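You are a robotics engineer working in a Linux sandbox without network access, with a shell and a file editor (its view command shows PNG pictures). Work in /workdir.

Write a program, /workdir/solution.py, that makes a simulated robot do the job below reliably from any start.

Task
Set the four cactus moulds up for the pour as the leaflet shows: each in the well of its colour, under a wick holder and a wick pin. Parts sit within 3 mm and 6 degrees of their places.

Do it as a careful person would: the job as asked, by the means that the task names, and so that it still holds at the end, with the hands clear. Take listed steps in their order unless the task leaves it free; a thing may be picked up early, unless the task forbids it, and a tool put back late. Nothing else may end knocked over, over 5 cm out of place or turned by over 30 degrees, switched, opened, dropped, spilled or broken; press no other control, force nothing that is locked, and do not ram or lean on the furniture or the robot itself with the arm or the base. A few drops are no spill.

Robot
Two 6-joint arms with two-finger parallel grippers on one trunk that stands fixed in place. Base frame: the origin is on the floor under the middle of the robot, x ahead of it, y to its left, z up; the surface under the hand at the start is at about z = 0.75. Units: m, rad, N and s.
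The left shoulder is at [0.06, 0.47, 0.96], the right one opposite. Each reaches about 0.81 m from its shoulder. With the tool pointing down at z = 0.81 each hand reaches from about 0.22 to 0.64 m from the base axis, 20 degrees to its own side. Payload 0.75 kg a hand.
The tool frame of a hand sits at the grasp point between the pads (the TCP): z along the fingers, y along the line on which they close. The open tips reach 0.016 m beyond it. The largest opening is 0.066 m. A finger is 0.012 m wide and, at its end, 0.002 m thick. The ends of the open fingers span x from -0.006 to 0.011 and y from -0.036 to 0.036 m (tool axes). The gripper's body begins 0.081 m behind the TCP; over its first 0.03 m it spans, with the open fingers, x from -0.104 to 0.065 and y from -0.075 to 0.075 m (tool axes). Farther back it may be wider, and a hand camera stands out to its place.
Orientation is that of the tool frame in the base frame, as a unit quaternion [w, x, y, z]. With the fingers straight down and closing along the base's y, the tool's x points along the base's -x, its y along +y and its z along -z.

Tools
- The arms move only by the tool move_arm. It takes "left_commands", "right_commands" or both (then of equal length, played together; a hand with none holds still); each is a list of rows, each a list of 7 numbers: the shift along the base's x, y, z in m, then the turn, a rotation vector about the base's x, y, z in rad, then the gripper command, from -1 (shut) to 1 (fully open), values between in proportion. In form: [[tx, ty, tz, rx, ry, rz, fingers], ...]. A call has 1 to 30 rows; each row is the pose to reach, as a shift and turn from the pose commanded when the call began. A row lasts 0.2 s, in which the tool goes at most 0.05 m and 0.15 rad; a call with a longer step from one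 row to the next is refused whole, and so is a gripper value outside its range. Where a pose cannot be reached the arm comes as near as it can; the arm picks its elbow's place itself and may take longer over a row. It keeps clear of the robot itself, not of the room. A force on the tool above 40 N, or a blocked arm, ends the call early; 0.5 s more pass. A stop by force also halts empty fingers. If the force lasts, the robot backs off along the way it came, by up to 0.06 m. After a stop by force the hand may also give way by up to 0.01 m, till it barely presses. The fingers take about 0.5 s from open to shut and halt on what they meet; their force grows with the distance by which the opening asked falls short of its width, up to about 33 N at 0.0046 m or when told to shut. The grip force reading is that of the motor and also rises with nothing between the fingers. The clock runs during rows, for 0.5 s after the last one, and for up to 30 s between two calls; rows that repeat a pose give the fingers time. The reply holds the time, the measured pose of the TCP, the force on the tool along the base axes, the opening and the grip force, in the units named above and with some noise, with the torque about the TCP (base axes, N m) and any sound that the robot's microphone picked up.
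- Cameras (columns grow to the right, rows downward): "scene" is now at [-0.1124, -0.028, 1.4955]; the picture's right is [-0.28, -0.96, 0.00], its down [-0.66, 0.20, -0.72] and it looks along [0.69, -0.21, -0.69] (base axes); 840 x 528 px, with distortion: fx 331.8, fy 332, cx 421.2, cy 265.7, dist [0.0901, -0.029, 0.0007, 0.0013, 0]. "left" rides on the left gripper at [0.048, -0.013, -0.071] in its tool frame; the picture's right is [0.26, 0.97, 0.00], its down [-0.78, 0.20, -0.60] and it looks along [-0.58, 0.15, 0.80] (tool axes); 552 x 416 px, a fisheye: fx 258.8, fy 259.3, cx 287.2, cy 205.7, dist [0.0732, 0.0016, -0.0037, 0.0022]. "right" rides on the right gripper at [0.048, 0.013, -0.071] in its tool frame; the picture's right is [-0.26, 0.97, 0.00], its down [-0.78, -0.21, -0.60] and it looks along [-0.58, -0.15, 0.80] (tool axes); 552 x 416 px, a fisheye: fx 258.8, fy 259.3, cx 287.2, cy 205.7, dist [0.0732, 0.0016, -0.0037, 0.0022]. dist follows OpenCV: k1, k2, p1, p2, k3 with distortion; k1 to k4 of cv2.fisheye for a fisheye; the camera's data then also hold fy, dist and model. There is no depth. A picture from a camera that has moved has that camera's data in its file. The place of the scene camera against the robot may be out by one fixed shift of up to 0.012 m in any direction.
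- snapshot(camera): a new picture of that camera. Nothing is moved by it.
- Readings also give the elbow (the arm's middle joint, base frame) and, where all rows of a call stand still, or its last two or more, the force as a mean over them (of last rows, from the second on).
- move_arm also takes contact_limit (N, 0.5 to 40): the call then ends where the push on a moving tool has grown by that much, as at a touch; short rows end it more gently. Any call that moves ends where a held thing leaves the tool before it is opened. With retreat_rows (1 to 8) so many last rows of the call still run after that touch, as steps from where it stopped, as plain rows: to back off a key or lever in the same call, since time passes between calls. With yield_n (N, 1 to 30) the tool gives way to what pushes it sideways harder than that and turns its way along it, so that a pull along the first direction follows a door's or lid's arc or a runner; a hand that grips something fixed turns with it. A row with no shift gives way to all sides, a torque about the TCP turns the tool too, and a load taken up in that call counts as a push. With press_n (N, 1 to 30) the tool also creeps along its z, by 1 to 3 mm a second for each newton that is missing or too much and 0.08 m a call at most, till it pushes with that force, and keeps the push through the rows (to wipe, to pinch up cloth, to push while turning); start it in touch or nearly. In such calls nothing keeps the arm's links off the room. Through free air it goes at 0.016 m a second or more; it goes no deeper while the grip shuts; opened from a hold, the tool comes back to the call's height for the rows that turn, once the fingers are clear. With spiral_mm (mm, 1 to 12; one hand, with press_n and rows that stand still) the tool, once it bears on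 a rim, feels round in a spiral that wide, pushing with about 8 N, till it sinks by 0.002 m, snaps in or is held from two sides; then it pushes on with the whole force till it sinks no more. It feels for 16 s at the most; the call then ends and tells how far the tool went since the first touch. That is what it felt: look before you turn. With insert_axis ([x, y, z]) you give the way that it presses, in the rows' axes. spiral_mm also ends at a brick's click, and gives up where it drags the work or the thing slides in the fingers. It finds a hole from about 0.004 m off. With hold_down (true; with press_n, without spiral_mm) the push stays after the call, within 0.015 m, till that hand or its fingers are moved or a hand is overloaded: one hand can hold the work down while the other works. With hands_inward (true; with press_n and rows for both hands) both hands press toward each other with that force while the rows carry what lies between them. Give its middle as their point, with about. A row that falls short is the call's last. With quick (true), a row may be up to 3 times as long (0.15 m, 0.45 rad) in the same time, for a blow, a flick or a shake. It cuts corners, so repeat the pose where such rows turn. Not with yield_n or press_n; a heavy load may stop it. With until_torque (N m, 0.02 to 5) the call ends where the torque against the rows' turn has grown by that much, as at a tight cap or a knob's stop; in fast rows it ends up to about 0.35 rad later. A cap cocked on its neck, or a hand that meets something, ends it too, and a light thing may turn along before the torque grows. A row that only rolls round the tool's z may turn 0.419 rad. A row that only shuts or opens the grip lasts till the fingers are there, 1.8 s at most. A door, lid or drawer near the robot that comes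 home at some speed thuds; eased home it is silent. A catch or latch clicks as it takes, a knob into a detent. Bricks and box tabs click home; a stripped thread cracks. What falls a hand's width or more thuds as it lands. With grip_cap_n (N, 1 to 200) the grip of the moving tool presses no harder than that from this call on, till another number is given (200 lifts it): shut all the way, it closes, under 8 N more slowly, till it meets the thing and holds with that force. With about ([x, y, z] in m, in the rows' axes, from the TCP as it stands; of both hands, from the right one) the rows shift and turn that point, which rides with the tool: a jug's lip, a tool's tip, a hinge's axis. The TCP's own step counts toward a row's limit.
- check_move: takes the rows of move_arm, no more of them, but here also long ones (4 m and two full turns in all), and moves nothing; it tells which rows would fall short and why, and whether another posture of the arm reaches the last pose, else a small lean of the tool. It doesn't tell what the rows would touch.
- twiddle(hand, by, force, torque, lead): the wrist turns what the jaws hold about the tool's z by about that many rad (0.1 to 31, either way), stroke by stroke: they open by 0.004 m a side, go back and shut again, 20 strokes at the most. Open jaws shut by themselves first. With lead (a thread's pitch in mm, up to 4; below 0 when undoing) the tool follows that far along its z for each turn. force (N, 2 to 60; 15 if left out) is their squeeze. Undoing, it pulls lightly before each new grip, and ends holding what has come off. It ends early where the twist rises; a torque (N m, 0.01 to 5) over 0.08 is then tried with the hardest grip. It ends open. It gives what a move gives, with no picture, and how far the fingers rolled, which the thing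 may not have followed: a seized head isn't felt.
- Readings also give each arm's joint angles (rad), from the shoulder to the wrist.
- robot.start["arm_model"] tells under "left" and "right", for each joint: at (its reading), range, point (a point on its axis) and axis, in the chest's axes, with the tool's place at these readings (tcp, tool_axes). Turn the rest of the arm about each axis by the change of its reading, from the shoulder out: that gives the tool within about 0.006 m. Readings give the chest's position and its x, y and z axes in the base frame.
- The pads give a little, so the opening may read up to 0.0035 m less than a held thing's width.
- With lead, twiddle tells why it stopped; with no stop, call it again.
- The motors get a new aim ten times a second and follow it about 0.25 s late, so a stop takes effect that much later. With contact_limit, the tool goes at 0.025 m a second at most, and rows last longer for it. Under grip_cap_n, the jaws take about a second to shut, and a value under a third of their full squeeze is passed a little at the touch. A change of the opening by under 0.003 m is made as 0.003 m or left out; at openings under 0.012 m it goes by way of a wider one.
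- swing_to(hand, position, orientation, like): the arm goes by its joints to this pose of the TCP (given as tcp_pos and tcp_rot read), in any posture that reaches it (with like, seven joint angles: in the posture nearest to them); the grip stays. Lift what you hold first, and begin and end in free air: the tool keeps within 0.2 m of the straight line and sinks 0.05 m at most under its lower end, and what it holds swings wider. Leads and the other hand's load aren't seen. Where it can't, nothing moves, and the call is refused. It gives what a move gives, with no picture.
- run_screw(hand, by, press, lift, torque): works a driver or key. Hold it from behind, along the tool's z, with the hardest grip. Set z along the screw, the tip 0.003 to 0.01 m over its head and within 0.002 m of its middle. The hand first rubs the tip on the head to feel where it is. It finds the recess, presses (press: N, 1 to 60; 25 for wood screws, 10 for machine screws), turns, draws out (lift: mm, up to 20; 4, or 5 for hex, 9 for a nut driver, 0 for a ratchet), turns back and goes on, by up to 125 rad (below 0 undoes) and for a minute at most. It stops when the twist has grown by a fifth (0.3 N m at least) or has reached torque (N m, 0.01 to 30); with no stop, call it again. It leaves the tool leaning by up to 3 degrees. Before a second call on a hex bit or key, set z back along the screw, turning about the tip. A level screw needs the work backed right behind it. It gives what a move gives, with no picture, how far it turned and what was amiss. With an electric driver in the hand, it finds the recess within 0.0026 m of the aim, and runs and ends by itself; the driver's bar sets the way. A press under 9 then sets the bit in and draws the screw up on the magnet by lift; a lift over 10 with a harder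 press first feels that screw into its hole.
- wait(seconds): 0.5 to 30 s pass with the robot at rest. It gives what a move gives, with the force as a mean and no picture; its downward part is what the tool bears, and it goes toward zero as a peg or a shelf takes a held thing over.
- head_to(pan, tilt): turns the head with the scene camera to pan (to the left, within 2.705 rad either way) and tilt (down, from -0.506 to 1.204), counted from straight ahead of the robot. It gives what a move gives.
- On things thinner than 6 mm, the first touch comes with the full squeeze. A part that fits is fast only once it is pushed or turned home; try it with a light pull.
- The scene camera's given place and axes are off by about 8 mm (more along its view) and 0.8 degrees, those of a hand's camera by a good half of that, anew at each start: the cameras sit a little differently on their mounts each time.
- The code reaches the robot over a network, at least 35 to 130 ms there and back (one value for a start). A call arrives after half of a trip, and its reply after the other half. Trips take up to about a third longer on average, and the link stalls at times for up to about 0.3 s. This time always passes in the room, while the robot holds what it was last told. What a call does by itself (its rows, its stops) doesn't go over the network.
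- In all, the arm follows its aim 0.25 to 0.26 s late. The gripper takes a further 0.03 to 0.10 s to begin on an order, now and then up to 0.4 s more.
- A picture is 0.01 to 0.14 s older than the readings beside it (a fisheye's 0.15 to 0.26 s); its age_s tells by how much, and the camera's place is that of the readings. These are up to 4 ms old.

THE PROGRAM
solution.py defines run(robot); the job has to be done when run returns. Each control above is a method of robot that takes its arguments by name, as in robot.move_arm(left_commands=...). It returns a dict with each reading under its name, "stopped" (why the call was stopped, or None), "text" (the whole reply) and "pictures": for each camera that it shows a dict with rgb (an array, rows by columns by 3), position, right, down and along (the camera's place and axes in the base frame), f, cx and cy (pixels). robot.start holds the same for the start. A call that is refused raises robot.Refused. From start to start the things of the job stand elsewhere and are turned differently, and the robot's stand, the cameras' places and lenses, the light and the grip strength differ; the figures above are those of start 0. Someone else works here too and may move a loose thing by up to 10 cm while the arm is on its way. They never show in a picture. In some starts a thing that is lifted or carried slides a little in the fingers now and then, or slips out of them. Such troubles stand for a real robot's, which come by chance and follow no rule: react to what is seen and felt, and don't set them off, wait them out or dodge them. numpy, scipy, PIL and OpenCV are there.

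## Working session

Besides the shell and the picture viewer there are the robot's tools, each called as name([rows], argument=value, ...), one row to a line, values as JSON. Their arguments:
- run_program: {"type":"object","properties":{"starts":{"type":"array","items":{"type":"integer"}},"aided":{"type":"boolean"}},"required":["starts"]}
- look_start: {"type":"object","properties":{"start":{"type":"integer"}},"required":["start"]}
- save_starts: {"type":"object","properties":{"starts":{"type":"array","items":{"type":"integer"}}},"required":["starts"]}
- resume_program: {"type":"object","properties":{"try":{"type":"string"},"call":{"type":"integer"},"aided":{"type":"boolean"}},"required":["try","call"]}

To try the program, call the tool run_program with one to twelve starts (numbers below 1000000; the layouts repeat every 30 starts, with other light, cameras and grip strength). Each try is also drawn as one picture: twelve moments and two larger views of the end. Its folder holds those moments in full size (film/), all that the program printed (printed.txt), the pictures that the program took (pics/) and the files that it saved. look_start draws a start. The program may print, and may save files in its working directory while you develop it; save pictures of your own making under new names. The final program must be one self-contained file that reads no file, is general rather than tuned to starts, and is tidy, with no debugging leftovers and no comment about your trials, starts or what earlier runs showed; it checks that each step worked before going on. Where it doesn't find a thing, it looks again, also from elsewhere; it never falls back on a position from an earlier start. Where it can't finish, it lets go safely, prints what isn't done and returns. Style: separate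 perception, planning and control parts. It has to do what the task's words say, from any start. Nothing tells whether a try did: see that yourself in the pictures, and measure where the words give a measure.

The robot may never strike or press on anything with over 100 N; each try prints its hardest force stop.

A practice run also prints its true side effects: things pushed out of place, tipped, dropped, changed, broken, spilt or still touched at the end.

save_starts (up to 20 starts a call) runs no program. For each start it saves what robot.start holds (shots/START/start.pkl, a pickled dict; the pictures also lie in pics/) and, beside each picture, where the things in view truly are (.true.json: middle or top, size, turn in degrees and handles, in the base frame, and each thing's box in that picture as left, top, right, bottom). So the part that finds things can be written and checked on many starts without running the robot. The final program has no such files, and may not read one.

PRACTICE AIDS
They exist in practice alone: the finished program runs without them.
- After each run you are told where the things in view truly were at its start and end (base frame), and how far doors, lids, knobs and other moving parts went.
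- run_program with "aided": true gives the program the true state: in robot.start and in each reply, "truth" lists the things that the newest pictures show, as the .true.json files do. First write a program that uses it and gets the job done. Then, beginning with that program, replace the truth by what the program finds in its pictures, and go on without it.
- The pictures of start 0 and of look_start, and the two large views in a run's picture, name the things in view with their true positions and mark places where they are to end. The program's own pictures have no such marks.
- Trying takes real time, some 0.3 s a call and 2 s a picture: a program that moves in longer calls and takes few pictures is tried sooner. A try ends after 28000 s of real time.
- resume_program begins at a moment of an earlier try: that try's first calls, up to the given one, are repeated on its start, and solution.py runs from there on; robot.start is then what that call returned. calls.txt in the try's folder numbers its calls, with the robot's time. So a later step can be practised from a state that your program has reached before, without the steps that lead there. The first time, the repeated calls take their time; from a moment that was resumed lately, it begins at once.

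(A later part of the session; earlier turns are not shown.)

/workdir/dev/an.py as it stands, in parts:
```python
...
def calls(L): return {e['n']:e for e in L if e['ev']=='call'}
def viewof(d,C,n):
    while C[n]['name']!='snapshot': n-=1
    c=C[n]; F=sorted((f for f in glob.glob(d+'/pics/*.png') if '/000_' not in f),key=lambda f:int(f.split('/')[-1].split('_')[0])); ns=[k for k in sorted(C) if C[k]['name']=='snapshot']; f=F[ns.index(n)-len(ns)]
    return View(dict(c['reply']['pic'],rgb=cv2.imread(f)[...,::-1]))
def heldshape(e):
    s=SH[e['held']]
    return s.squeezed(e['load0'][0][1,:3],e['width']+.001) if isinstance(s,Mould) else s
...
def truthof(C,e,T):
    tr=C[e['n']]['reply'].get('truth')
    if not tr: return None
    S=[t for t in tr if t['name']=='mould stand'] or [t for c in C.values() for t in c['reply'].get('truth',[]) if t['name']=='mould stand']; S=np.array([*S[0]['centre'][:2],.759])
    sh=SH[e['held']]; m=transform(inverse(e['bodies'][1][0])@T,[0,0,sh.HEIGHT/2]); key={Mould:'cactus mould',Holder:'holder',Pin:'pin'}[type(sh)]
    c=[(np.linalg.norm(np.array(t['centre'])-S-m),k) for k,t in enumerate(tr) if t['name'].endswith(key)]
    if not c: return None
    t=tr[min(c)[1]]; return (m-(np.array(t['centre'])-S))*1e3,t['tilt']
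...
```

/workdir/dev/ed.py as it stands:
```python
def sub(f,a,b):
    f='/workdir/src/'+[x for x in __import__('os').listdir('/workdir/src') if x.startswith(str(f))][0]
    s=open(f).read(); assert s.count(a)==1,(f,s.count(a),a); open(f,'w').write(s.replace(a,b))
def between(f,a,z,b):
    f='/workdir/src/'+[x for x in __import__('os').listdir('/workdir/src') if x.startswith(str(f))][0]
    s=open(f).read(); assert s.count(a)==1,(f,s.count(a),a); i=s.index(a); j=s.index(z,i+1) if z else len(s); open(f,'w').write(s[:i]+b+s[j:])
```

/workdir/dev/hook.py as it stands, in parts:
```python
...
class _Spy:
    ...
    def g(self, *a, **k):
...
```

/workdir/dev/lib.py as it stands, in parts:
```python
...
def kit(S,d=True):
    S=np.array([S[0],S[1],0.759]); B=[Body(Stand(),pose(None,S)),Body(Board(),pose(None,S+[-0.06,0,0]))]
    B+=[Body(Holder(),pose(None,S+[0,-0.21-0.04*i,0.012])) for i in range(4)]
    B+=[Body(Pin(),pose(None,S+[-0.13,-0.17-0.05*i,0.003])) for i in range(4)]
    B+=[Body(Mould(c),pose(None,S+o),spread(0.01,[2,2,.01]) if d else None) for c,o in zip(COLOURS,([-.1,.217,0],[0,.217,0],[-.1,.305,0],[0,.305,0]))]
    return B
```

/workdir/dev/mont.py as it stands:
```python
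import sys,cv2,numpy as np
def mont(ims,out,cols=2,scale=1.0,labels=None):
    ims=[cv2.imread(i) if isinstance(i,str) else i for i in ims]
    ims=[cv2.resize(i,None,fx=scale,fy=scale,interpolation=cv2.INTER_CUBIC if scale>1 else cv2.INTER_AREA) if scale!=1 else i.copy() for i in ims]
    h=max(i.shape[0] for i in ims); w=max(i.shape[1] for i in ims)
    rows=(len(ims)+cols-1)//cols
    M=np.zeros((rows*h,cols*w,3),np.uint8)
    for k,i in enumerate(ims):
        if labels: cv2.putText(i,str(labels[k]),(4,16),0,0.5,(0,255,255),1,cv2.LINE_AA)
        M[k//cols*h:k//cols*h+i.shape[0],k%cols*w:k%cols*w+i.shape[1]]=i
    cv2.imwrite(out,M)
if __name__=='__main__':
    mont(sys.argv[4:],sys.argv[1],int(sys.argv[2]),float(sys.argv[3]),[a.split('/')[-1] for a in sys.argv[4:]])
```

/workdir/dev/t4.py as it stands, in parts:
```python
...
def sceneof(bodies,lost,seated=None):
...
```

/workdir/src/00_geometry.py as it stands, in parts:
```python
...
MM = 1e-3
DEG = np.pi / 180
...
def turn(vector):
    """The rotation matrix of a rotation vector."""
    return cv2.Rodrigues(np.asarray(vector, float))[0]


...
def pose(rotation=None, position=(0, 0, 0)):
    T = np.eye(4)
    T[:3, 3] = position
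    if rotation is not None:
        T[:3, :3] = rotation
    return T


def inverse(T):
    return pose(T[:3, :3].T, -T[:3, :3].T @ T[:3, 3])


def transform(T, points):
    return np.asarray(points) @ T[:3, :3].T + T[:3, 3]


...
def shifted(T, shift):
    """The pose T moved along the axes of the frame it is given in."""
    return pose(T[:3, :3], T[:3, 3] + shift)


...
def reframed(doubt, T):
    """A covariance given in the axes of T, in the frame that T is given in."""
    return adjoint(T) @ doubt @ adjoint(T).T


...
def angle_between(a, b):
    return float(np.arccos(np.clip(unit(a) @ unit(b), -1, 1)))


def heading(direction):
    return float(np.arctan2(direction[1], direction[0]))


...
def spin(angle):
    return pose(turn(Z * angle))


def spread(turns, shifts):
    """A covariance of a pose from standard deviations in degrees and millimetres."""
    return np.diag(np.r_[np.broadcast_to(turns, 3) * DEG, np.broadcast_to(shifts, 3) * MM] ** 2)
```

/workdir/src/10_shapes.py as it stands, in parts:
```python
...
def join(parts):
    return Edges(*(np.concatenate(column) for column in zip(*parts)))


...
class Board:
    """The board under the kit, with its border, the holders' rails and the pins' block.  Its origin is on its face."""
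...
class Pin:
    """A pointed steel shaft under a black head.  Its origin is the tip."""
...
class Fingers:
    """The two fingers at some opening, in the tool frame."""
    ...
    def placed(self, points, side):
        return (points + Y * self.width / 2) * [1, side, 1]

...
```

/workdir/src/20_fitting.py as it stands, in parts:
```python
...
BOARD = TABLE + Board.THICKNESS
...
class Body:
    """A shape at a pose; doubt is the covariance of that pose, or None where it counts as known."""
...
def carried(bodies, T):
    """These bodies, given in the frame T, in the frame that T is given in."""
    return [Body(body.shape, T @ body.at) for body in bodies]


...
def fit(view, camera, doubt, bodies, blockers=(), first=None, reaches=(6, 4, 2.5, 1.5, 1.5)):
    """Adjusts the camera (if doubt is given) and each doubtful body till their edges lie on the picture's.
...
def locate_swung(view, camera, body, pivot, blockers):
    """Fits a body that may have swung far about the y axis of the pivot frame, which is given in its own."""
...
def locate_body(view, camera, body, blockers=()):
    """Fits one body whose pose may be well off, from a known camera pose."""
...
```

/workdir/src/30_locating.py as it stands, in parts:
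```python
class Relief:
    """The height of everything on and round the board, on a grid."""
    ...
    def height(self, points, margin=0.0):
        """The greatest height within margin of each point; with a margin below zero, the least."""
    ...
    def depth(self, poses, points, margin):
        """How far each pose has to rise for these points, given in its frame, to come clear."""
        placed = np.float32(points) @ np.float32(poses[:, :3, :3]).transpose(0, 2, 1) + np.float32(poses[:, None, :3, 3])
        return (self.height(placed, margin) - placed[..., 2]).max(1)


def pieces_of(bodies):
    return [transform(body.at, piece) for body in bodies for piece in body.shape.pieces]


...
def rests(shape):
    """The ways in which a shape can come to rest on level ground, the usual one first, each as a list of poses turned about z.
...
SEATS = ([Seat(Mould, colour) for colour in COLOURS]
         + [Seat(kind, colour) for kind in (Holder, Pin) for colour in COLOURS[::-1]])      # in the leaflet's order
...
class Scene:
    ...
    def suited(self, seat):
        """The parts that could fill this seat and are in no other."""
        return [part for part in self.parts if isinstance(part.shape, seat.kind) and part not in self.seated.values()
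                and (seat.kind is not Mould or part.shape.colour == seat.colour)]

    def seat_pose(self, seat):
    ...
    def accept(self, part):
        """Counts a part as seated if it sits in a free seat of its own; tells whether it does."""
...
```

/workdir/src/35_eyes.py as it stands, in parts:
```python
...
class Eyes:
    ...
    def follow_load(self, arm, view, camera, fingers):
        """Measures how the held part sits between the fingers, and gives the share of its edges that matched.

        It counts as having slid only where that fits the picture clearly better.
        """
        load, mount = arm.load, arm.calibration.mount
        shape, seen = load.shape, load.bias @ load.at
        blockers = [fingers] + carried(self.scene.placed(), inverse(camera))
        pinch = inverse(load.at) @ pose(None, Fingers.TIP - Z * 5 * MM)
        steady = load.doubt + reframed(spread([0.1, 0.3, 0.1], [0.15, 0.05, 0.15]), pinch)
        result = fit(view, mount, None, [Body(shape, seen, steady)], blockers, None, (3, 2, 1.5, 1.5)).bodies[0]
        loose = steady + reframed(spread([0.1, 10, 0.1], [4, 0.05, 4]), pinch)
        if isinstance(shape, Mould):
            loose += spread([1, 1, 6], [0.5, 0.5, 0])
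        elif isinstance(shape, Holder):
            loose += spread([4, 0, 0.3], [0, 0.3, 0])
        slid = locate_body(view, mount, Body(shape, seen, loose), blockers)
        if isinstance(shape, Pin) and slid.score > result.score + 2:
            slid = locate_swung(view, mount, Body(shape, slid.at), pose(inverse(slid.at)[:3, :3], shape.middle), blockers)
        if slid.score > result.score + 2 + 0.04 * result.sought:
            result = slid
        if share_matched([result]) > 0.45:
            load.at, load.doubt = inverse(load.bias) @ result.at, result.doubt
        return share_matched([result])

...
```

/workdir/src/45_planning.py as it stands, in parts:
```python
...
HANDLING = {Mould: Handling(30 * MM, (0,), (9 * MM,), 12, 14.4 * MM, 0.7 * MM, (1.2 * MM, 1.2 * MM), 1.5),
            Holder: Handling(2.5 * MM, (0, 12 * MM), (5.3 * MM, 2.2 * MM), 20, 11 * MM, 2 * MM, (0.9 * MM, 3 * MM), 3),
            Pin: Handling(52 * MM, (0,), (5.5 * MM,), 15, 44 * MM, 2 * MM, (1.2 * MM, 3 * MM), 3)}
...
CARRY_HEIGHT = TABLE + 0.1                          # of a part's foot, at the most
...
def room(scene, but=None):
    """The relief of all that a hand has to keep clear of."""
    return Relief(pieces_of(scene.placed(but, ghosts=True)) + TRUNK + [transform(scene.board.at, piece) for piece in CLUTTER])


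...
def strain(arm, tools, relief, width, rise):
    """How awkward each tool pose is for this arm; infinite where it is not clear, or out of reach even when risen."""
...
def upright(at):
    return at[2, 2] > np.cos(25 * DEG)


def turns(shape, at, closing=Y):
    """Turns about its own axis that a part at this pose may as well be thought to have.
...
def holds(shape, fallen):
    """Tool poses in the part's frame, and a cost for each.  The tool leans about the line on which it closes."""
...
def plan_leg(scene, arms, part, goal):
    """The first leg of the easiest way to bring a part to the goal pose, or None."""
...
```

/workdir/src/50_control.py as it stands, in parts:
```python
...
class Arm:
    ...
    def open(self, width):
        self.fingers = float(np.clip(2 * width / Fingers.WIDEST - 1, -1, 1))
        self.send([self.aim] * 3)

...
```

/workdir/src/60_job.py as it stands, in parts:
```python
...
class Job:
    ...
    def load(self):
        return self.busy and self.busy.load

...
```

```bash
cd /workdir; export OMP_NUM_THREADS=1; python3 dev/an.py show 024_start41 166 232 | grep -v "^[0-9]*  mv . g [F ] \[-*0\.[0-9] -*0\.[0-9] " | cut -c1-170 | sed 's/board:[0-9]* //; s/stand:[0-9]* //' | head -60
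```

```text
168 swing_to None
--- pick Mpi right [415.3 -16.0 771.9] lean 17
170  mv r   F [115.3 524.8 -172.3] err [-1.0 0.2 1.7] 0.1° w 57.8 F [-2.9 -3.5 0.5]
172 look [0.4 0.2 -0.2] 0.2° 
172 accept Mpi False [0.5 118.2 13.0] tilt 10.9
173  mv r   F [0.5 -0.6 -29.9] err [-0.2 0.7 0.5] 0.2° w 65.7 F [0.9 0.2 1.0]
174 look [0.2 -0.1 0.2] 0.1° 
176 look [-0.2 -0.0 -0.2] 0.1° 
177 shut w 46.0 f 10.8
178 look [-0.1 -0.2 0.0] 0.1° load:89 dload [1.0 -0.4 -0.6 -0.7 -0.0 0.2] togoal [-0.9 -2.2 4.8] tilt 9.8 E[-1.7 -0.3 1.6] t10
180 look [-0.0 0.2 -0.2] 0.0° load:79 dload [-0.2 2.4 0.3 -0.4 -0.0 0.1] togoal [0.2 -0.7 30.8] tilt 10.9 E[-1.6 -1.1 1.5] t10
--- place [-0.0 120.0 8.0]
181  mv r   F [0.0 0.0 39.2] err [0.0 0.1 -0.6] 0.1° w 46.0 F [0.1 0.5 -1.9]
182  mv r   F [4.6 -3.9 0.6] err [1.5 -0.4 -0.1] 0.2° w 46.0 F [4.4 5.5 -0.5]
183  mv r   F [-1.5 0.4 -33.0] err [0.3 -0.9 1.2] 0.4° w 46.0 F [0.8 0.1 1.2]
184 look [0.3 0.3 -0.0] 0.1° load:74 dload [-0.0 -0.0 -0.0 -0.1 -0.0 0.1] togoal [0.7 -0.5 37.6] tilt 0.2 E[-1.4 -0.6 1.6] t1
186 look [-0.0 -0.0 -0.0] 0.1° load:77 dload [-0.0 -0.0 -0.0 -0.0 -0.0 0.0] togoal [-0.1 -1.4 22.7] tilt 0.1 E[-1.1 -1.4 1.7] t1
187  mv r g F [0.1 1.4 -5.3] err [0.9 0.1 0.1] 0.4° w 46.0 F [-1.3 -1.8 1.0]
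188 look [-0.1 -0.1 -0.0] 0.1° load:80 dload [-0.0 -0.0 0.0 -0.0 -0.0 0.0] togoal [0.9 0.1 17.5] tilt 0.3 E[-1.2 -1.0 1.5] t2
190 look [0.1 -0.0 -0.2] 0.1° load:86 dload [-0.7 3.1 -0.2 -0.8 -0.2 1.1] togoal [1.6 2.0 12.4] tilt 3.7 E[-1.4 -0.7 1.3] t5
192 look [0.1 -0.1 0.1] 0.0° load:83 dload [0.1 -0.0 0.0 -0.0 0.0 0.0] togoal [1.3 2.6 29.6] tilt 3.6 E[-1.7 -1.2 1.6] t5
193  mv r g F [0.4 -1.3 -6.4] err [-1.0 0.1 -2.3] 0.4° w 46.0 F [-3.6 -3.5 -0.1]
194 look [-0.0 0.3 -0.1] 0.1° load:79 dload [0.1 -0.1 0.0 -0.1 -0.0 0.1] togoal [-1.1 0.3 21.1] tilt 0.1 E[-2.1 -0.7 2.1] t1
195  mv r g F [1.1 -0.4 -3.7] err [-0.4 1.4 1.6] 0.3° w 46.0 F [0.2 1.4 1.0]
196 look [0.1 0.0 0.1] 0.0° load:72 dload [0.0 -0.1 0.0 -0.0 -0.0 0.0] togoal [-0.2 1.4 19.2] tilt 0.1 E[-1.3 -0.6 2.2] t1
198 look [-0.3 -0.1 -0.1] 0.1° load:79 dload [0.0 -0.0 0.0 -0.0 -0.0 0.0] togoal [0.5 2.1 32.0] tilt 0.2 E[-1.5 -1.0 2.0] t1
199  mv r g F [-0.6 -2.0 -8.6] err [2.0 0.1 3.4] 0.5° w 46.0 F [-0.6 -0.4 0.2]
200 look [-0.1 0.1 0.2] 0.1° load:76 dload [0.0 0.0 -0.0 -0.0 -0.0 0.0] togoal [2.1 0.3 27.0] tilt 0.4 E[-2.0 -0.8 2.0] t2
201  mv r g F [-1.9 -0.2 -9.6] err [0.1 -0.7 -2.0] 0.3° w 46.0 F [0.2 0.1 -0.3]
202 look [0.3 -0.1 -0.1] 0.1° load:73 dload [0.0 -0.0 0.0 -0.0 -0.0 0.0] togoal [0.4 -0.9 15.3] tilt 0.1 E[-1.6 -0.9 2.3] t1
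204 look [0.0 0.0 0.0] 0.0° load:81 dload [0.0 -0.0 0.0 -0.0 0.0 0.0] togoal [0.7 -0.3 12.0] tilt 0.1 E[-2.3 -1.4 2.0] t1
206 look [-0.1 0.1 -0.0] 0.0° load:78 dload [0.0 0.1 -0.0 -0.0 -0.0 0.0] togoal [0.2 0.4 30.3] tilt 0.3 E[-1.8 -1.7 1.3] t2
208 look [0.2 0.1 0.0] 0.1° load:77 dload [0.0 -0.0 0.0 -0.0 -0.0 0.0] togoal [0.7 0.5 25.2] tilt 0.6 E[-1.3 -1.6 2.2] t2
210 look [-0.0 -0.1 0.1] 0.0° load:75 dload [0.0 -0.0 -0.0 -0.0 -0.0 0.0] togoal [-0.5 -1.1 16.9] tilt 0.2 E[-1.4 -1.1 1.9] t1
211  mv r g   [0.4 1.1 -8.5] err [1.2 0.9 4.9] 0.6° w 46.0 F [-1.2 -2.5 5.9]
212 look [0.0 -0.0 -0.1] 0.0° load:81 dload [0.0 0.1 0.0 -0.0 0.0 0.0] togoal [1.1 1.1 13.3] tilt 0.6 E[-1.9 -1.1 2.3] t2
214 look [0.0 -0.0 -0.3] 0.0° load:76 dload [0.0 0.3 -0.0 -0.1 -0.0 0.0] togoal [1.2 1.1 30.5] tilt 0.7 E[-2.0 -1.1 1.5] t2
216 look [-0.0 0.0 0.1] 0.0° load:77 dload [0.0 0.1 -0.0 -0.0 -0.0 0.0] togoal [1.7 -0.6 25.5] tilt 0.4 E[-2.5 -1.5 1.5] t2
217  mv r g F [-1.4 0.6 -8.1] err [0.5 -0.6 -0.5] 0.4° w 46.0 F [-0.3 -1.1 0.8]
218 look [-0.1 -0.1 -0.1] 0.1° load:77 dload [0.0 0.0 -0.0 -0.0 -0.0 0.0] togoal [0.4 -1.0 16.8] tilt 0.3 E[-1.6 -0.9 1.8] t1
220 look [0.1 0.0 0.3] 0.1° load:82 dload [-0.1 2.1 -0.3 -0.5 0.0 0.6] togoal [0.4 -0.1 11.3] tilt 2.1 E[-2.1 -1.6 2.3] t4
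222 look [0.0 0.1 -0.2] 0.0° load:81 dload [-0.9 1.1 -0.3 0.4 0.1 -0.4] togoal [1.1 2.6 31.4] tilt 3.4 E[-1.9 -1.0 1.4] t4
223  mv r g F [0.6 -1.6 -8.2] err [-0.6 -0.4 0.1] 0.1° w 46.0 F [-3.9 -3.8 -0.4]
224 look [-0.1 -0.0 -0.2] 0.1° load:82 dload [-0.1 0.0 -0.0 0.0 -0.0 -0.0] togoal [-0.7 -0.4 23.3] tilt 0.1 E[-1.7 -1.4 1.3] t1
226 look [-0.0 -0.1 0.1] 0.0° load:83 dload [-0.0 0.0 -0.0 -0.0 0.0 -0.0] togoal [-0.5 -0.3 17.1] tilt 0.1 E[-1.5 -1.2 2.1] t1
228 look [0.1 0.0 0.4] 0.1° load:84 dload [0.1 3.6 0.2 -0.9 0.1 0.6] togoal [0.7 0.7 10.5] tilt 3.5 E[-1.2 -1.1 1.5] t5
229 MISHAP the part has come to sit too badly in the fingers
229 # recover 
231 swing_to None
232 look [0.1 -0.0 -0.7] 0.2° load:81 dload [-0.0 0.1 -0.0 -0.0 -0.0 0.0] togoal [1.4 1.8 66.9] tilt 4.0 E[-1.4 -1.2 0.8] t5
===== ('Mould', 'pink')
232 # set_down 
--- place [-108.5 74.0 0.1]
233  mv r   F [-109.0 -44.8 1.9] err [-0.3 0.7 0.1] 0.3° w 46.0 F [3.0 3.6 -0.9]
```

```bash
cd /workdir; export OMP_NUM_THREADS=1; python3 dev/an.py show 024_start41 566 628 | grep "look\|MISH\|accept\|---" | cut -c1-170 | sed 's/board:[0-9]* //; s/stand:[0-9]* //'
```

```text
567 look [-0.3 -0.1 0.1] 0.1°  
570 look [-0.3 -0.1 0.4] 0.1° load:57 dload [0.1 0.0 0.1 0.2 -0.1 0.4] togoal [3.9 -1.0 56.8] tilt 89.8 E[-0.3 -0.3 0.9] t90
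--- place [-0.2 40.4 10.3]
575 look [-0.3 -0.1 -0.2] 0.2° load:66 dload [-0.0 -0.1 -0.0 0.0 0.0 -0.1] togoal [0.1 -1.1 68.8] tilt 0.4 E[-0.1 -0.5 0.1] t0
577 look [-0.1 0.2 -0.0] 0.0° load:89 dload [0.0 0.2 0.0 0.0 -0.0 -0.0] togoal [-1.1 0.6 52.2] tilt 0.0 E[-0.2 0.1 0.5] t0
579 look [-0.2 -0.1 -0.0] 0.1° P2:52 load:82 dload [-0.0 -0.1 -0.0 0.0 0.0 -0.0] togoal [0.8 0.1 47.0] tilt 0.4 E[-0.5 -0.3 0.3] t0
581 look [0.2 0.1 0.1] 0.1° load:80 dload [0.0 0.0 0.0 0.0 -0.0 -0.0] togoal [1.5 -1.4 40.5] tilt 0.5 E[0.3 0.2 -0.2] t1
583 look [-0.0 -0.1 -0.0] 0.2° load:56 dload [-0.0 30.4 -0.0 -6.6 0.0 3.7] togoal [-2.8 25.7 9.4] tilt 30.3 E[-1.5 10.1 3.6] t1
584 MISHAP the part has come to sit too badly in the fingers
587 look [0.2 0.0 -0.3] 0.1° load:39 dload [0.0 0.0 0.0 0.0 0.0 0.0] togoal [-1.9 25.5 75.0] tilt 30.7 E[-1.6 11.7 3.1] t2
--- place [-140.1 21.5 6.9]
591 look [-0.1 -0.7 0.4] 0.2° load:48 dload [-0.0 -28.7 -0.0 10.9 -0.0 -2.5] togoal [0.1 1.4 -5.6] tilt 61.4 E[-0.3 -4.8 -1.3] t57
593 look [-0.8 -0.9 0.4] 0.3° load:87 dload [-0.0 -3.5 -0.0 -1.2 0.0 3.6] togoal [-0.5 3.1 9.6] tilt 86.7 E[-0.9 -1.4 0.3] t86
595 look [-0.3 -0.0 0.3] 0.2° load:87 dload [-0.0 0.1 -0.0 -0.1 0.0 0.1] togoal [0.8 0.6 1.0] tilt 89.8 E[-0.7 -0.9 1.0] t89
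598 look [0.0 -0.3 0.5] 0.3° 
--- pick P0 left [275.1 -110.9 766.0] lean 44
603 look [-0.2 -0.3 0.4] 0.0° H2:16 
605 look [-0.4 -0.1 0.0] 0.1° 
607 look [0.1 -0.3 -0.3] 0.3° P1:56 
610 look [0.1 -0.1 0.8] 0.2° load:92 dload [-0.2 -0.4 -0.2 0.1 -0.0 -0.0] E[-0.5 -0.6 0.4] t90
--- place [-0.2 40.5 10.3]
614 look [0.2 0.8 -0.2] 0.1° P2:57 load:82 dload [-0.0 0.2 -0.0 -0.1 -0.0 0.0] togoal [0.4 0.8 67.8] tilt 0.6 E[0.2 -0.0 0.1] t0
616 look [0.2 0.1 -0.2] 0.1° P2:57 load:78 dload [-0.0 -0.1 -0.0 0.0 -0.0 -0.0] togoal [0.8 0.1 52.8] tilt 0.2 E[-0.4 -0.5 0.1] t0
618 look [-0.1 0.1 0.1] 0.0° load:78 dload [0.0 -0.1 -0.0 0.0 -0.0 0.0] togoal [0.9 0.3 46.9] tilt 0.2 E[-0.3 -0.3 0.2] t0
620 look [-0.0 -0.0 0.1] 0.1° P2:57 load:73 dload [-0.0 -0.0 -0.0 0.0 -0.0 0.0] togoal [0.2 0.7 37.0] tilt 0.2 E[-0.0 0.2 0.3] t0
622 look [0.1 0.0 -0.1] 0.1° P2:55 load:45 dload [0.0 0.0 0.0 0.0 0.0 0.0] togoal [0.8 0.2 2.2] tilt 0.3 E[-0.4 -0.2 0.5] t0
625 look [0.0 0.3 -0.1] 0.1° P2:57 
625 accept P0 True [-0.3 40.2 9.7] tilt 0.3
```

```bash
cd /workdir; export OMP_NUM_THREADS=1; cat > dev/t8.py <<'EOF'
# held-part hypotheses (steady vs slid) in logged looks
exec(open('/workdir/dev/t4.py').read().split('\nif __name__')[0])
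def hyps(d,C,e):
    view=viewof(d,C,e['n']); sc,B=sceneof(e['bodies'],e['lost']); camera,mount=e['camera'],e['mount']
    fingers=Body(Fingers(e['width']),inverse(mount)); shape=heldshape(e)
    if isinstance(shape,Pin): shape=Pin(held=True)
    at,doubt=e['load0']; seen=(e['bias'] if e.get('bias') is not None else np.eye(4))@at
    blockers=[fingers]+carried(sc.placed(),inverse(camera)); pinch=inverse(at)@pose(None,Fingers.TIP-Z*5*MM)
    steady=doubt+reframed(spread([0.1,0.3,0.1],[0.15,0.05,0.15]),pinch)
    result=fit(view,mount,None,[Body(shape,seen,steady)],blockers,None,(3,2,1.5,1.5)).bodies[0]
    loose=steady+reframed(spread([0.1,10,0.1],[4,0.05,4]),pinch)
    slid=locate_body(view,mount,Body(shape,seen,loose),blockers)
    if slid.score>result.score+2: slid=locate_swung(view,mount,Body(shape,slid.at),pose(inverse(slid.at)[:3,:3],shape.middle),blockers)
    return result,slid
if __name__=='__main__':
  for r in sys.argv[1:]:
    d,L=load(r); C=calls(L); N=0
    for e in L:
        if e['ev']=='look' and e.get('camera') is not None and e['load'] and e['held']>=10:
            a,b=hyps(d,C,e); N+=1
            if b.score>a.score+2:
                o=[]
                for h in(a,b):
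                    tr=truthof(C,e,e['tool']@h.at); o.append('%d/%d s%.0f E%s t%.0f'%(h.matched,h.sought,h.score,tr and '%.1f'%np.linalg.norm(tr[0]),angle_between((e['tool']@h.at)[:3,2],Z)/DEG))
                print(r,e['n'],' | '.join(o),'true t',tr and tr[1],flush=True)
    print(r,N,'looks')
EOF
(python3 dev/t8.py 024_start41 024_start38 023_start134 021_start35 021_start37 017_start1 017_start3 > /tmp/a0 2>&1 & python3 dev/t8.py 024_start58 023_start142 021_start47 020_start112 017_start0 017_start10 017_start4 017_start6 > /tmp/a1 2>&1; wait); cat /tmp/a0 /tmp/a1 | sed 's/_start/:/'
```

```text
024:41 547 96/113 s32 E1.0 t90 | 104/114 s40 E3.4 t96 true t 90
024:41 551 73/114 s14 E3.4 t90 | 77/105 s20 E4.7 t86 true t 84
024:41 583 6/20 s-2 E0.7 t0 | 14/25 s2 E10.8 t30 true t 1
024:41 587 19/64 s-6 E12.2 t31 | 24/61 s-1 E9.0 t22 true t 2
024:41 591 1/64 s-18 E13.1 t90 | 14/29 s1 E5.0 t61 true t 57
024:41 593 13/29 s2 E5.3 t90 | 21/24 s11 E1.7 t87 true t 86
024:41 622 4/20 s-3 E0.7 t0 | 9/20 s1 E7.4 t14 true t 0
024:41 39 looks
024:38 698 95/119 s24 E0.4 t90 | 98/116 s27 E2.7 t89 true t 90
024:38 760 76/92 s21 E1.5 t0 | 80/94 s24 E1.2 t2 true t 1
024:38 792 37/45 s12 E1.3 t0 | 43/43 s15 E1.7 t2 true t 1
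024:38 798 28/49 s7 E0.9 t1 | 33/47 s10 E2.7 t3 true t 1
024:38 802 36/49 s9 E1.2 t0 | 38/47 s13 E3.0 t1 true t 1
024:38 32 looks
023:134 532 57/71 s19 E0.9 t1 | 63/72 s22 E0.8 t2 true t 1
023:134 560 36/60 s8 E1.0 t0 | 45/60 s15 E1.7 t2 true t 0
023:134 562 40/58 s11 E1.8 t3 | 45/58 s15 E2.4 t5 true t 1
023:134 566 46/60 s13 E1.3 t0 | 46/60 s18 E0.6 t2 true t 2
023:134 572 35/60 s9 E1.2 t1 | 45/58 s15 E2.1 t4 true t 1
023:134 574 39/58 s10 E1.8 t4 | 45/60 s16 E1.4 t2 true t 1
023:134 580 38/60 s9 E1.8 t0 | 45/66 s12 E1.1 t7 true t 1
023:134 629 55/56 s23 E1.8 t0 | 56/57 s26 E2.0 t1 true t 0
023:134 36 looks
021:35 322 23/57 s-3 E2.0 t0 | 41/49 s13 E2.1 t2 true t 1
021:35 324 42/55 s10 E1.9 t2 | 39/51 s14 E2.3 t5 true t 1
021:35 326 25/49 s4 E1.6 t0 | 47/55 s16 E0.9 t4 true t 4
021:35 359 40/57 s11 E0.3 t0 | 44/55 s14 E0.8 t0 true t 0
021:35 445 32/48 s6 E1.9 t0 | 42/46 s18 E0.2 t0 true t 0
021:35 33 looks
021:37 393 34/51 s7 E0.8 t1 | 34/50 s11 E2.3 t1 true t 1
021:37 449 44/51 s16 E2.9 t1 | 51/52 s23 E1.3 t1 true t 1
021:37 541 22/49 s4 E0.9 t93 | 55/62 s20 E0.2 t92 true t 90
021:37 547 55/64 s21 E0.3 t91 | 57/64 s24 E0.4 t90 true t 89
021:37 589 53/65 s20 E0.5 t89 | 55/64 s23 E0.6 t89 true t 89
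021:37 37 looks
017:1 461 9/13 s3 E1.0 t0 | 12/14 s5 E1.6 t3 true t 0
017:1 537 37/59 s8 E1.2 t1 | 48/59 s14 E1.4 t2 true t 2
017:1 539 34/57 s8 E1.0 t0 | 42/57 s12 E1.4 t0 true t 1
017:1 576 45/52 s16 E1.1 t1 | 46/50 s18 E1.4 t2 true t 2
017:1 30 looks
017:3 343 28/48 s9 E1.0 t0 | 36/48 s12 E2.0 t0 true t 0
017:3 345 41/47 s14 E0.7 t0 | 43/47 s19 E2.1 t0 true t 0
017:3 367 46/48 s17 E0.4 t0 | 47/48 s19 E1.3 t0 true t 0
017:3 392 43/48 s18 E1.4 t0 | 46/49 s20 E1.8 t2 true t 0
017:3 24 looks
024:58 487 38/44 s16 E0.7 t1 | 43/44 s19 E1.6 t1 true t 1
024:58 493 37/44 s15 E0.8 t1 | 43/44 s19 E2.1 t0 true t 1
024:58 499 35/38 s12 E2.2 t0 | 35/40 s14 E1.4 t1 true t 0
024:58 501 12/14 s4 E1.6 t0 | 13/16 s6 E0.9 t3 true t 1
024:58 27 looks
023:142 441 46/60 s12 E0.8 t1 | 47/60 s16 E1.0 t1 true t 1
023:142 447 37/55 s11 E1.2 t0 | 45/53 s15 E1.7 t1 true t 1
023:142 462 38/50 s12 E2.1 t0 | 41/50 s15 E2.1 t1 true t 2
023:142 465 34/49 s5 E1.2 t1 | 40/49 s15 E1.0 t2 true t 2
023:142 501 30/44 s8 E0.4 t0 | 37/43 s12 E2.9 t2 true t 0
023:142 33 looks
021:47 345 50/53 s21 E0.8 t0 | 52/54 s23 E1.6 t1 true t 0
021:47 358 36/53 s10 E1.3 t0 | 36/54 s12 E2.5 t0 true t 1
021:47 360 37/48 s11 E1.4 t0 | 40/44 s14 E2.4 t2 true t 1
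021:47 485 55/120 s8 E2.7 t90 | 84/117 s17 E5.7 t86 true t 95
021:47 511 40/50 s10 E1.0 t0 | 38/47 s13 E2.7 t1 true t 0
021:47 653 56/119 s9 E1.2 t90 | 72/118 s17 E1.5 t93 true t 90
021:47 677 71/118 s16 E1.7 t93 | 86/114 s23 E5.2 t83 true t 91
021:47 55 looks
020:112 403 66/74 s24 E1.1 t0 | 68/72 s26 E1.7 t3 true t 0
020:112 498 45/60 s13 E1.1 t0 | 52/65 s18 E0.8 t2 true t 1
020:112 500 47/63 s12 E1.0 t0 | 41/56 s14 E1.8 t7 true t 3
020:112 512 46/63 s15 E1.6 t1 | 49/64 s18 E0.9 t1 true t 2
020:112 518 38/51 s11 E1.4 t0 | 44/53 s14 E1.2 t1 true t 0
020:112 42 looks
017:0 348 53/56 s19 E0.5 t0 | 54/56 s22 E0.7 t1 true t 2
017:0 351 42/56 s10 E0.6 t1 | 47/58 s15 E0.9 t1 true t 2
017:0 353 42/58 s12 E0.4 t0 | 44/58 s16 E0.7 t1 true t 2
017:0 357 36/53 s12 E0.5 t0 | 43/53 s16 E0.9 t2 true t 1
017:0 386 8/15 s2 E0.8 t0 | 18/22 s7 E9.5 t21 true t 0
017:0 388 24/78 s-5 E10.1 t21 | 49/59 s19 E0.5 t1 true t 1
017:0 402 9/15 s2 E0.4 t0 | 16/19 s8 E8.5 t19 true t 0
017:0 404 33/77 s2 E8.3 t19 | 51/57 s21 E0.6 t0 true t 0
017:0 412 10/15 s4 E0.7 t0 | 15/18 s6 E8.6 t19 true t 0
017:0 37 looks
017:10 425 29/56 s6 E1.3 t0 | 35/50 s13 E2.3 t4 true t 2
017:10 427 39/50 s10 E2.4 t0 | 43/53 s16 E2.9 t3 true t 3
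017:10 431 36/53 s8 E2.5 t1 | 36/54 s11 E1.5 t1 true t 1
017:10 439 10/14 s3 E1.3 t0 | 13/15 s6 E0.5 t0 true t 2
017:10 33 looks
017:4 351 35/49 s9 E0.8 t0 | 39/46 s12 E2.2 t0 true t 1
017:4 399 33/53 s9 E1.0 t1 | 45/51 s18 E2.2 t4 true t 1
017:4 401 44/51 s12 E2.0 t0 | 51/53 s20 E0.9 t3 true t 3
017:4 30 looks
017:6 386 37/50 s12 E1.8 t0 | 41/50 s15 E1.9 t0 true t 1
017:6 388 41/50 s16 E1.8 t0 | 44/49 s19 E2.5 t1 true t 0
017:6 6 looks
```

```bash
cd /workdir; export OMP_NUM_THREADS=1; cat > /tmp/e8.py <<'EOF'
exec(open('/workdir/dev/ed.py').read())
sub(35,'''        It counts as having slid only where that fits the picture clearly better.
''','''        It counts as having slid only where that fits the picture clearly better.  Sunk out of sight, it isn't judged.
''')
sub(35,'''        loose = steady + reframed''','''        if result.sought < 25:
            return 1
        loose = steady + reframed''')
EOF
python3 /tmp/e8.py; cat dev/t3.py
```

```text
exec(open('/workdir/dev/lib.py').read())
class R: pass
for s in list(map(int,sys.argv[1:])) or (0,1,2,3,4,6,10,17,22,27,28):
    r=R(); r.start=pickle.load(open(f'shots/{s}/start.pkl','rb'))
    T=json.load(open(f'shots/{s}/pics/000_scene.true.json')); T=T if isinstance(T,list) else T['things']
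    S=[t['centre'] for t in T if t['name']=='mould stand'][0]
    j=Job(r); sc=j.scene; B=kit(S)
    sc.stand.at,sc.board.at=B[0].at,B[1].at
    sc.lost=[]
    for p,b in zip(sc.parts[4:]+sc.parts[:4],B[2:]): p.at=b.at
    out=[]; t=time.time(); seated=[]
    for seat in SEATS:
        for _ in range(4):
            goal=sc.seat_pose(seat)
            part=min([p for p in sc.suited(seat) if p not in seated],key=lambda part: np.linalg.norm((part.at - goal)[:3, 3]))
            leg=plan_leg(sc,j.arms,part,goal)
            if leg is None: out.append('NONE'); part.at=goal; seated.append(part); break
            tool=part.at@leg.grasp; leg.arm.load=Load(part,inverse(leg.grasp),0.047); part.at=None
            at,opt,gap=plan_placing(sc,leg.arm,[goal if leg.stop is None else leg.stop],HANDLING[seat.kind].entry*(leg.stop is None)); t2=at@opt@leg.grasp
            part.at=at@opt; leg.arm.load=None
            st=leg.arm.calibration.postures(np.array([tool,t2]))[1]
            out.append('%s%s%d/%d>%d~%d%s%s%s'%(seat.kind.__name__[0]+seat.colour[:2],leg.arm.side[0].upper(),round(np.arccos(-tool[2,2])/DEG),heading(-tool[:3,0])/DEG,heading(-t2[:3,0])/DEG,100*st.max(),'T' if opt[0,0]<.999 else '','o' if seat.kind is Holder and abs(transform(leg.grasp,Fingers.TIP)[0])>.008 else '','' if leg.stop is None else '@%d,%d'%tuple((at[:2,3]-S[:2])*1e3)))
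            if leg.stop is None: seated.append(part); break
    print(s,S[:2],' '.join(out),'t %.1f'%(time.time()-t))
```

```bash
cd /workdir; export OMP_NUM_THREADS=1; cat > dev/t9.py <<'EOF'
# how often has a displaced part a plan?  args: kind layout count
exec(open('/workdir/dev/lib.py').read())
class R: pass
def setup(s,kind):
    r=R(); r.start=pickle.load(open(f'/workdir/shots/{s}/start.pkl','rb'))
    T=json.load(open(f'/workdir/shots/{s}/pics/000_scene.true.json')); T=T if isinstance(T,list) else T['things']
    S=[t['centre'] for t in T if t['name']=='mould stand'][0]
    j=Job(r); sc=j.scene; B=kit(S); sc.stand.at,sc.board.at=B[0].at,B[1].at; sc.lost=[]
    for p,b in zip(sc.parts[4:]+sc.parts[:4],B[2:]): p.at=b.at
    return j,sc
def fill(sc,n):
    for seat in SEATS[:n]:
        goal=sc.seat_pose(seat); part=min(sc.suited(seat),key=lambda part: np.linalg.norm((part.at-goal)[:3,3])); part.at=goal; sc.accept(part)
def sample(s,kind,rng,way=0,spreadmm=30):
    j,sc=setup(s,kind); n={'M':0,'H':4,'P':8}[kind[0]]+rng.integers(4); fill(sc,n); seat=SEATS[n]; goal=sc.seat_pose(seat)
    part=min(sc.suited(seat),key=lambda part: np.linalg.norm((part.at-goal)[:3,3])); sh=part.shape; home=part.at; rel=Relief(pieces_of(sc.placed(part)))
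    while True:
        if kind=='Mm': p=home[:3,3]+turn(Z*rng.uniform(0,7))@X*rng.uniform(.02,.1)
        else: p=home[:3,3]+(goal-home)[:3,3]*rng.uniform()+rng.normal(0,spreadmm*1e-3,3)
        rest=spin(rng.uniform(0,7) if kind[0]!='H' else rng.normal(0,.3))@rests(sh)[way][0]; at=shifted(rest,[p[0],p[1],0]); pts=np.vstack(sh.pieces)
        if isinstance(sh,Pin): pts=np.vstack([pts,np.linspace(0,.044,20)[:,None]*Z])
        at=shifted(at,Z*rel.depth(at[None],pts,0)[0]); W=transform(at,pts); low=W[:,2].min(); sup=W[(W[:,2]<low+.0006)]; sup=sup[rel.height(sup)>low-.001]
        mid=transform(at,sh.middle)
        if len(sup)<2 or low>BOARD+.024 or np.abs(transform(inverse(sc.board.at),mid)[:2]/Board.HALF).max()>.97: continue
        if np.linalg.norm(sup.mean(0)[:2]-mid[:2])<(.02 if kind[0]=='H' else .004) and (kind!='Mm' or low<BOARD+.001): break
    part.at=at; return j,sc,part,goal
if __name__=='__main__':
  kind,way,N=sys.argv[1],int(sys.argv[2]),int(sys.argv[3])
  if len(sys.argv)>4: exec(open(sys.argv[4]).read())
  rng=np.random.default_rng(1); bad=[]; t=time.time()
  for k in range(N):
    s=(3,1,6,4,2)[k%5]; j,sc,part,goal=sample(s,kind,rng,way)
    if plan_leg(sc,j.arms,part,goal) is None:
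        T=inverse(sc.stand.at)@part.at; bad.append('%d:%s/%d'%(s,','.join('%d'%v for v in transform(T,part.shape.middle)*1e3),heading(T[:3,0 if kind=='H' else 2])/DEG))
  print(kind,way,'no plan %d of %d'%(len(bad),N),' '.join(bad[:24]),'%.1fs each'%((time.time()-t)/N))
EOF
( (python3 dev/t9.py Mm 0 100; python3 dev/t9.py H 0 100; python3 dev/t9.py M 0 60) > /tmp/a0 2>&1 & (python3 dev/t9.py P 0 60; python3 dev/t9.py M 1 30) > /tmp/a1 2>&1; wait); cat /tmp/a0 /tmp/a1
```

```text
Mm 0 no plan 0 of 100  0.1s each
H 0 no plan 28 of 100 3:17,0,24/0 4:-7,-176,2/-2 1:19,159,24/-10 6:24,-183,2/10 2:-37,-71,24/-5 3:1,-168,24/0 6:-6,3,24/2 2:-17,-74,24/-12 3:43,-149,24/16 2:-14,-182,2/1 4:33,-181,2/10 1:26,0,24/-9 2:11,83,24/0 1:13,-86,24/-5 2:-43,-176,2/-9 1:16,-167,24/4 3:-38,-9,24/7 3:-1,5,24/0 1:38,-149,24/10 4:-24,13,24/-23 6:35,-144,24/17 3:19,-150,24/15 1:17,2,24/-6 6:-2,-81,24/3 0.5s each
M 0 no plan 0 of 60  0.1s each
P 0 no plan 31 of 60 3:-72,-72,6/46 1:-110,-143,6/-18 4:-92,-209,6/76 2:-78,-159,6/-71 3:-45,-175,6/-28 1:-101,-222,6/127 6:-13,-174,6/105 4:-48,-174,6/137 2:-85,-124,6/103 3:-102,-127,6/150 2:-49,-322,6/93 3:-81,-143,6/80 1:-13,86,28/6 2:-108,-188,6/110 6:-100,-276,6/-91 2:-154,-239,6/23 1:-99,-227,6/-108 4:-74,-104,6/81 1:-99,-156,6/109 4:-67,-84,6/63 3:-66,-74,6/-71 1:-37,-84,28/26 4:-77,-121,6/83 1:-87,-105,6/70 0.8s each
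M 1 no plan 8 of 30 3:9,-66,47/169 1:0,96,47/-57 1:-17,95,47/-141 2:-5,133,47/-83 3:15,198,25/-149 1:-27,157,47/-22 1:-20,1,47/62 4:1,-87,47/24 1.4s each
```

```bash
cd /workdir; export OMP_NUM_THREADS=1; cat > /tmp/d2.py <<'EOF'
exec(open('/workdir/dev/t9.py').read().split('\nif __name__')[0])
kind=sys.argv[1]; rng=np.random.default_rng(1); N=150; res=[]; info=[]
def feas(j,sc,part,rel,offs,room_,thick,rolls=(0,)):
    sh=part.shape; G,_=holds(sh,True if kind=='H' else not upright(part.at)); ax=X if kind=='H' else Z
    pin=Z*HANDLING[type(sh)].pinch
    G=np.array([pose(None,ax*o+pin)@pose(turn(ax*r*DEG))@pose(None,-pin)@g@pose(None,-Z*abs(np.sin(r*DEG))*(thick+room_)/2*UP) for g in G for o in offs for r in rolls])
    T=(part.at@turns(sh,part.at)[:,None]@G).reshape(-1,4,4)
    return any(np.isfinite(strain(a,T,rel,thick+room_,CARRY_HEIGHT-part.at[2,3])).any() for a in j.arms)
UP=1
for k in range(N):
    s=(3,1,6,4,2)[k%5]; j,sc,part,goal=sample(s,kind,rng); rel=room(sc,part); W=part.shape.WIDTH; f=lambda *a:feas(j,sc,part,rel,*a)
    if kind=='H': E=[-.045,-.025,0,.025,.045]; r=[f([0],.015,W),f([0],.006,W),f(E,.015,W),f(E,.006,W),f(E,.006,W,(-15,0,15))]
    else: E=[-.02,-.032,-.044]; r=[f([0],.015,W),f([0],.006,W),f([0],.006,W,(-20,0,20)),f(E,.0175,.0025),f(E,.007,.0025),f(E,.007,.0025,(-25,0,25))]
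    res.append(r)
    if not any(r): T=inverse(sc.stand.at)@part.at; info.append('%d:%s/%d'%(s,','.join('%d'%v for v in transform(T,part.shape.middle)*1e3),heading(T[:3,0 if kind=='H' else 2])/DEG))
res=np.array(res); print(kind,'each',1-res.mean(0),'cumul',1-np.maximum.accumulate(res,1).mean(0)); print(' '.join(info))
if kind=='P': print('tight head+wide shaft',1-(res[:,1]|res[:,3]).mean(),'tight head+tight shaft',1-(res[:,1]|res[:,4]).mean(),'wide head+tight shaft',1-(res[:,0]|res[:,4]).mean())
EOF
(python3 /tmp/d2.py H > /tmp/a0 2>&1 & python3 /tmp/d2.py P > /tmp/a1 2>&1; wait); cat /tmp/a0 /tmp/a1
```

```text
H each [0.29 0.21 0.06 0.01 0.01] cumul [0.29 0.21 0.05 0.01 0.01]
2:33,-176,2/3
P each [0.42 0.34 0.16 0.19 0.13 0.05] cumul [0.42 0.34 0.16 0.08 0.05 0.02]
2:15,5,28/29 6:34,11,28/-173 6:21,7,28/-141
tight head+wide shaft 0.14 tight head+tight shaft 0.09999999999999998 wide head+tight shaft 0.10666666666666669
```

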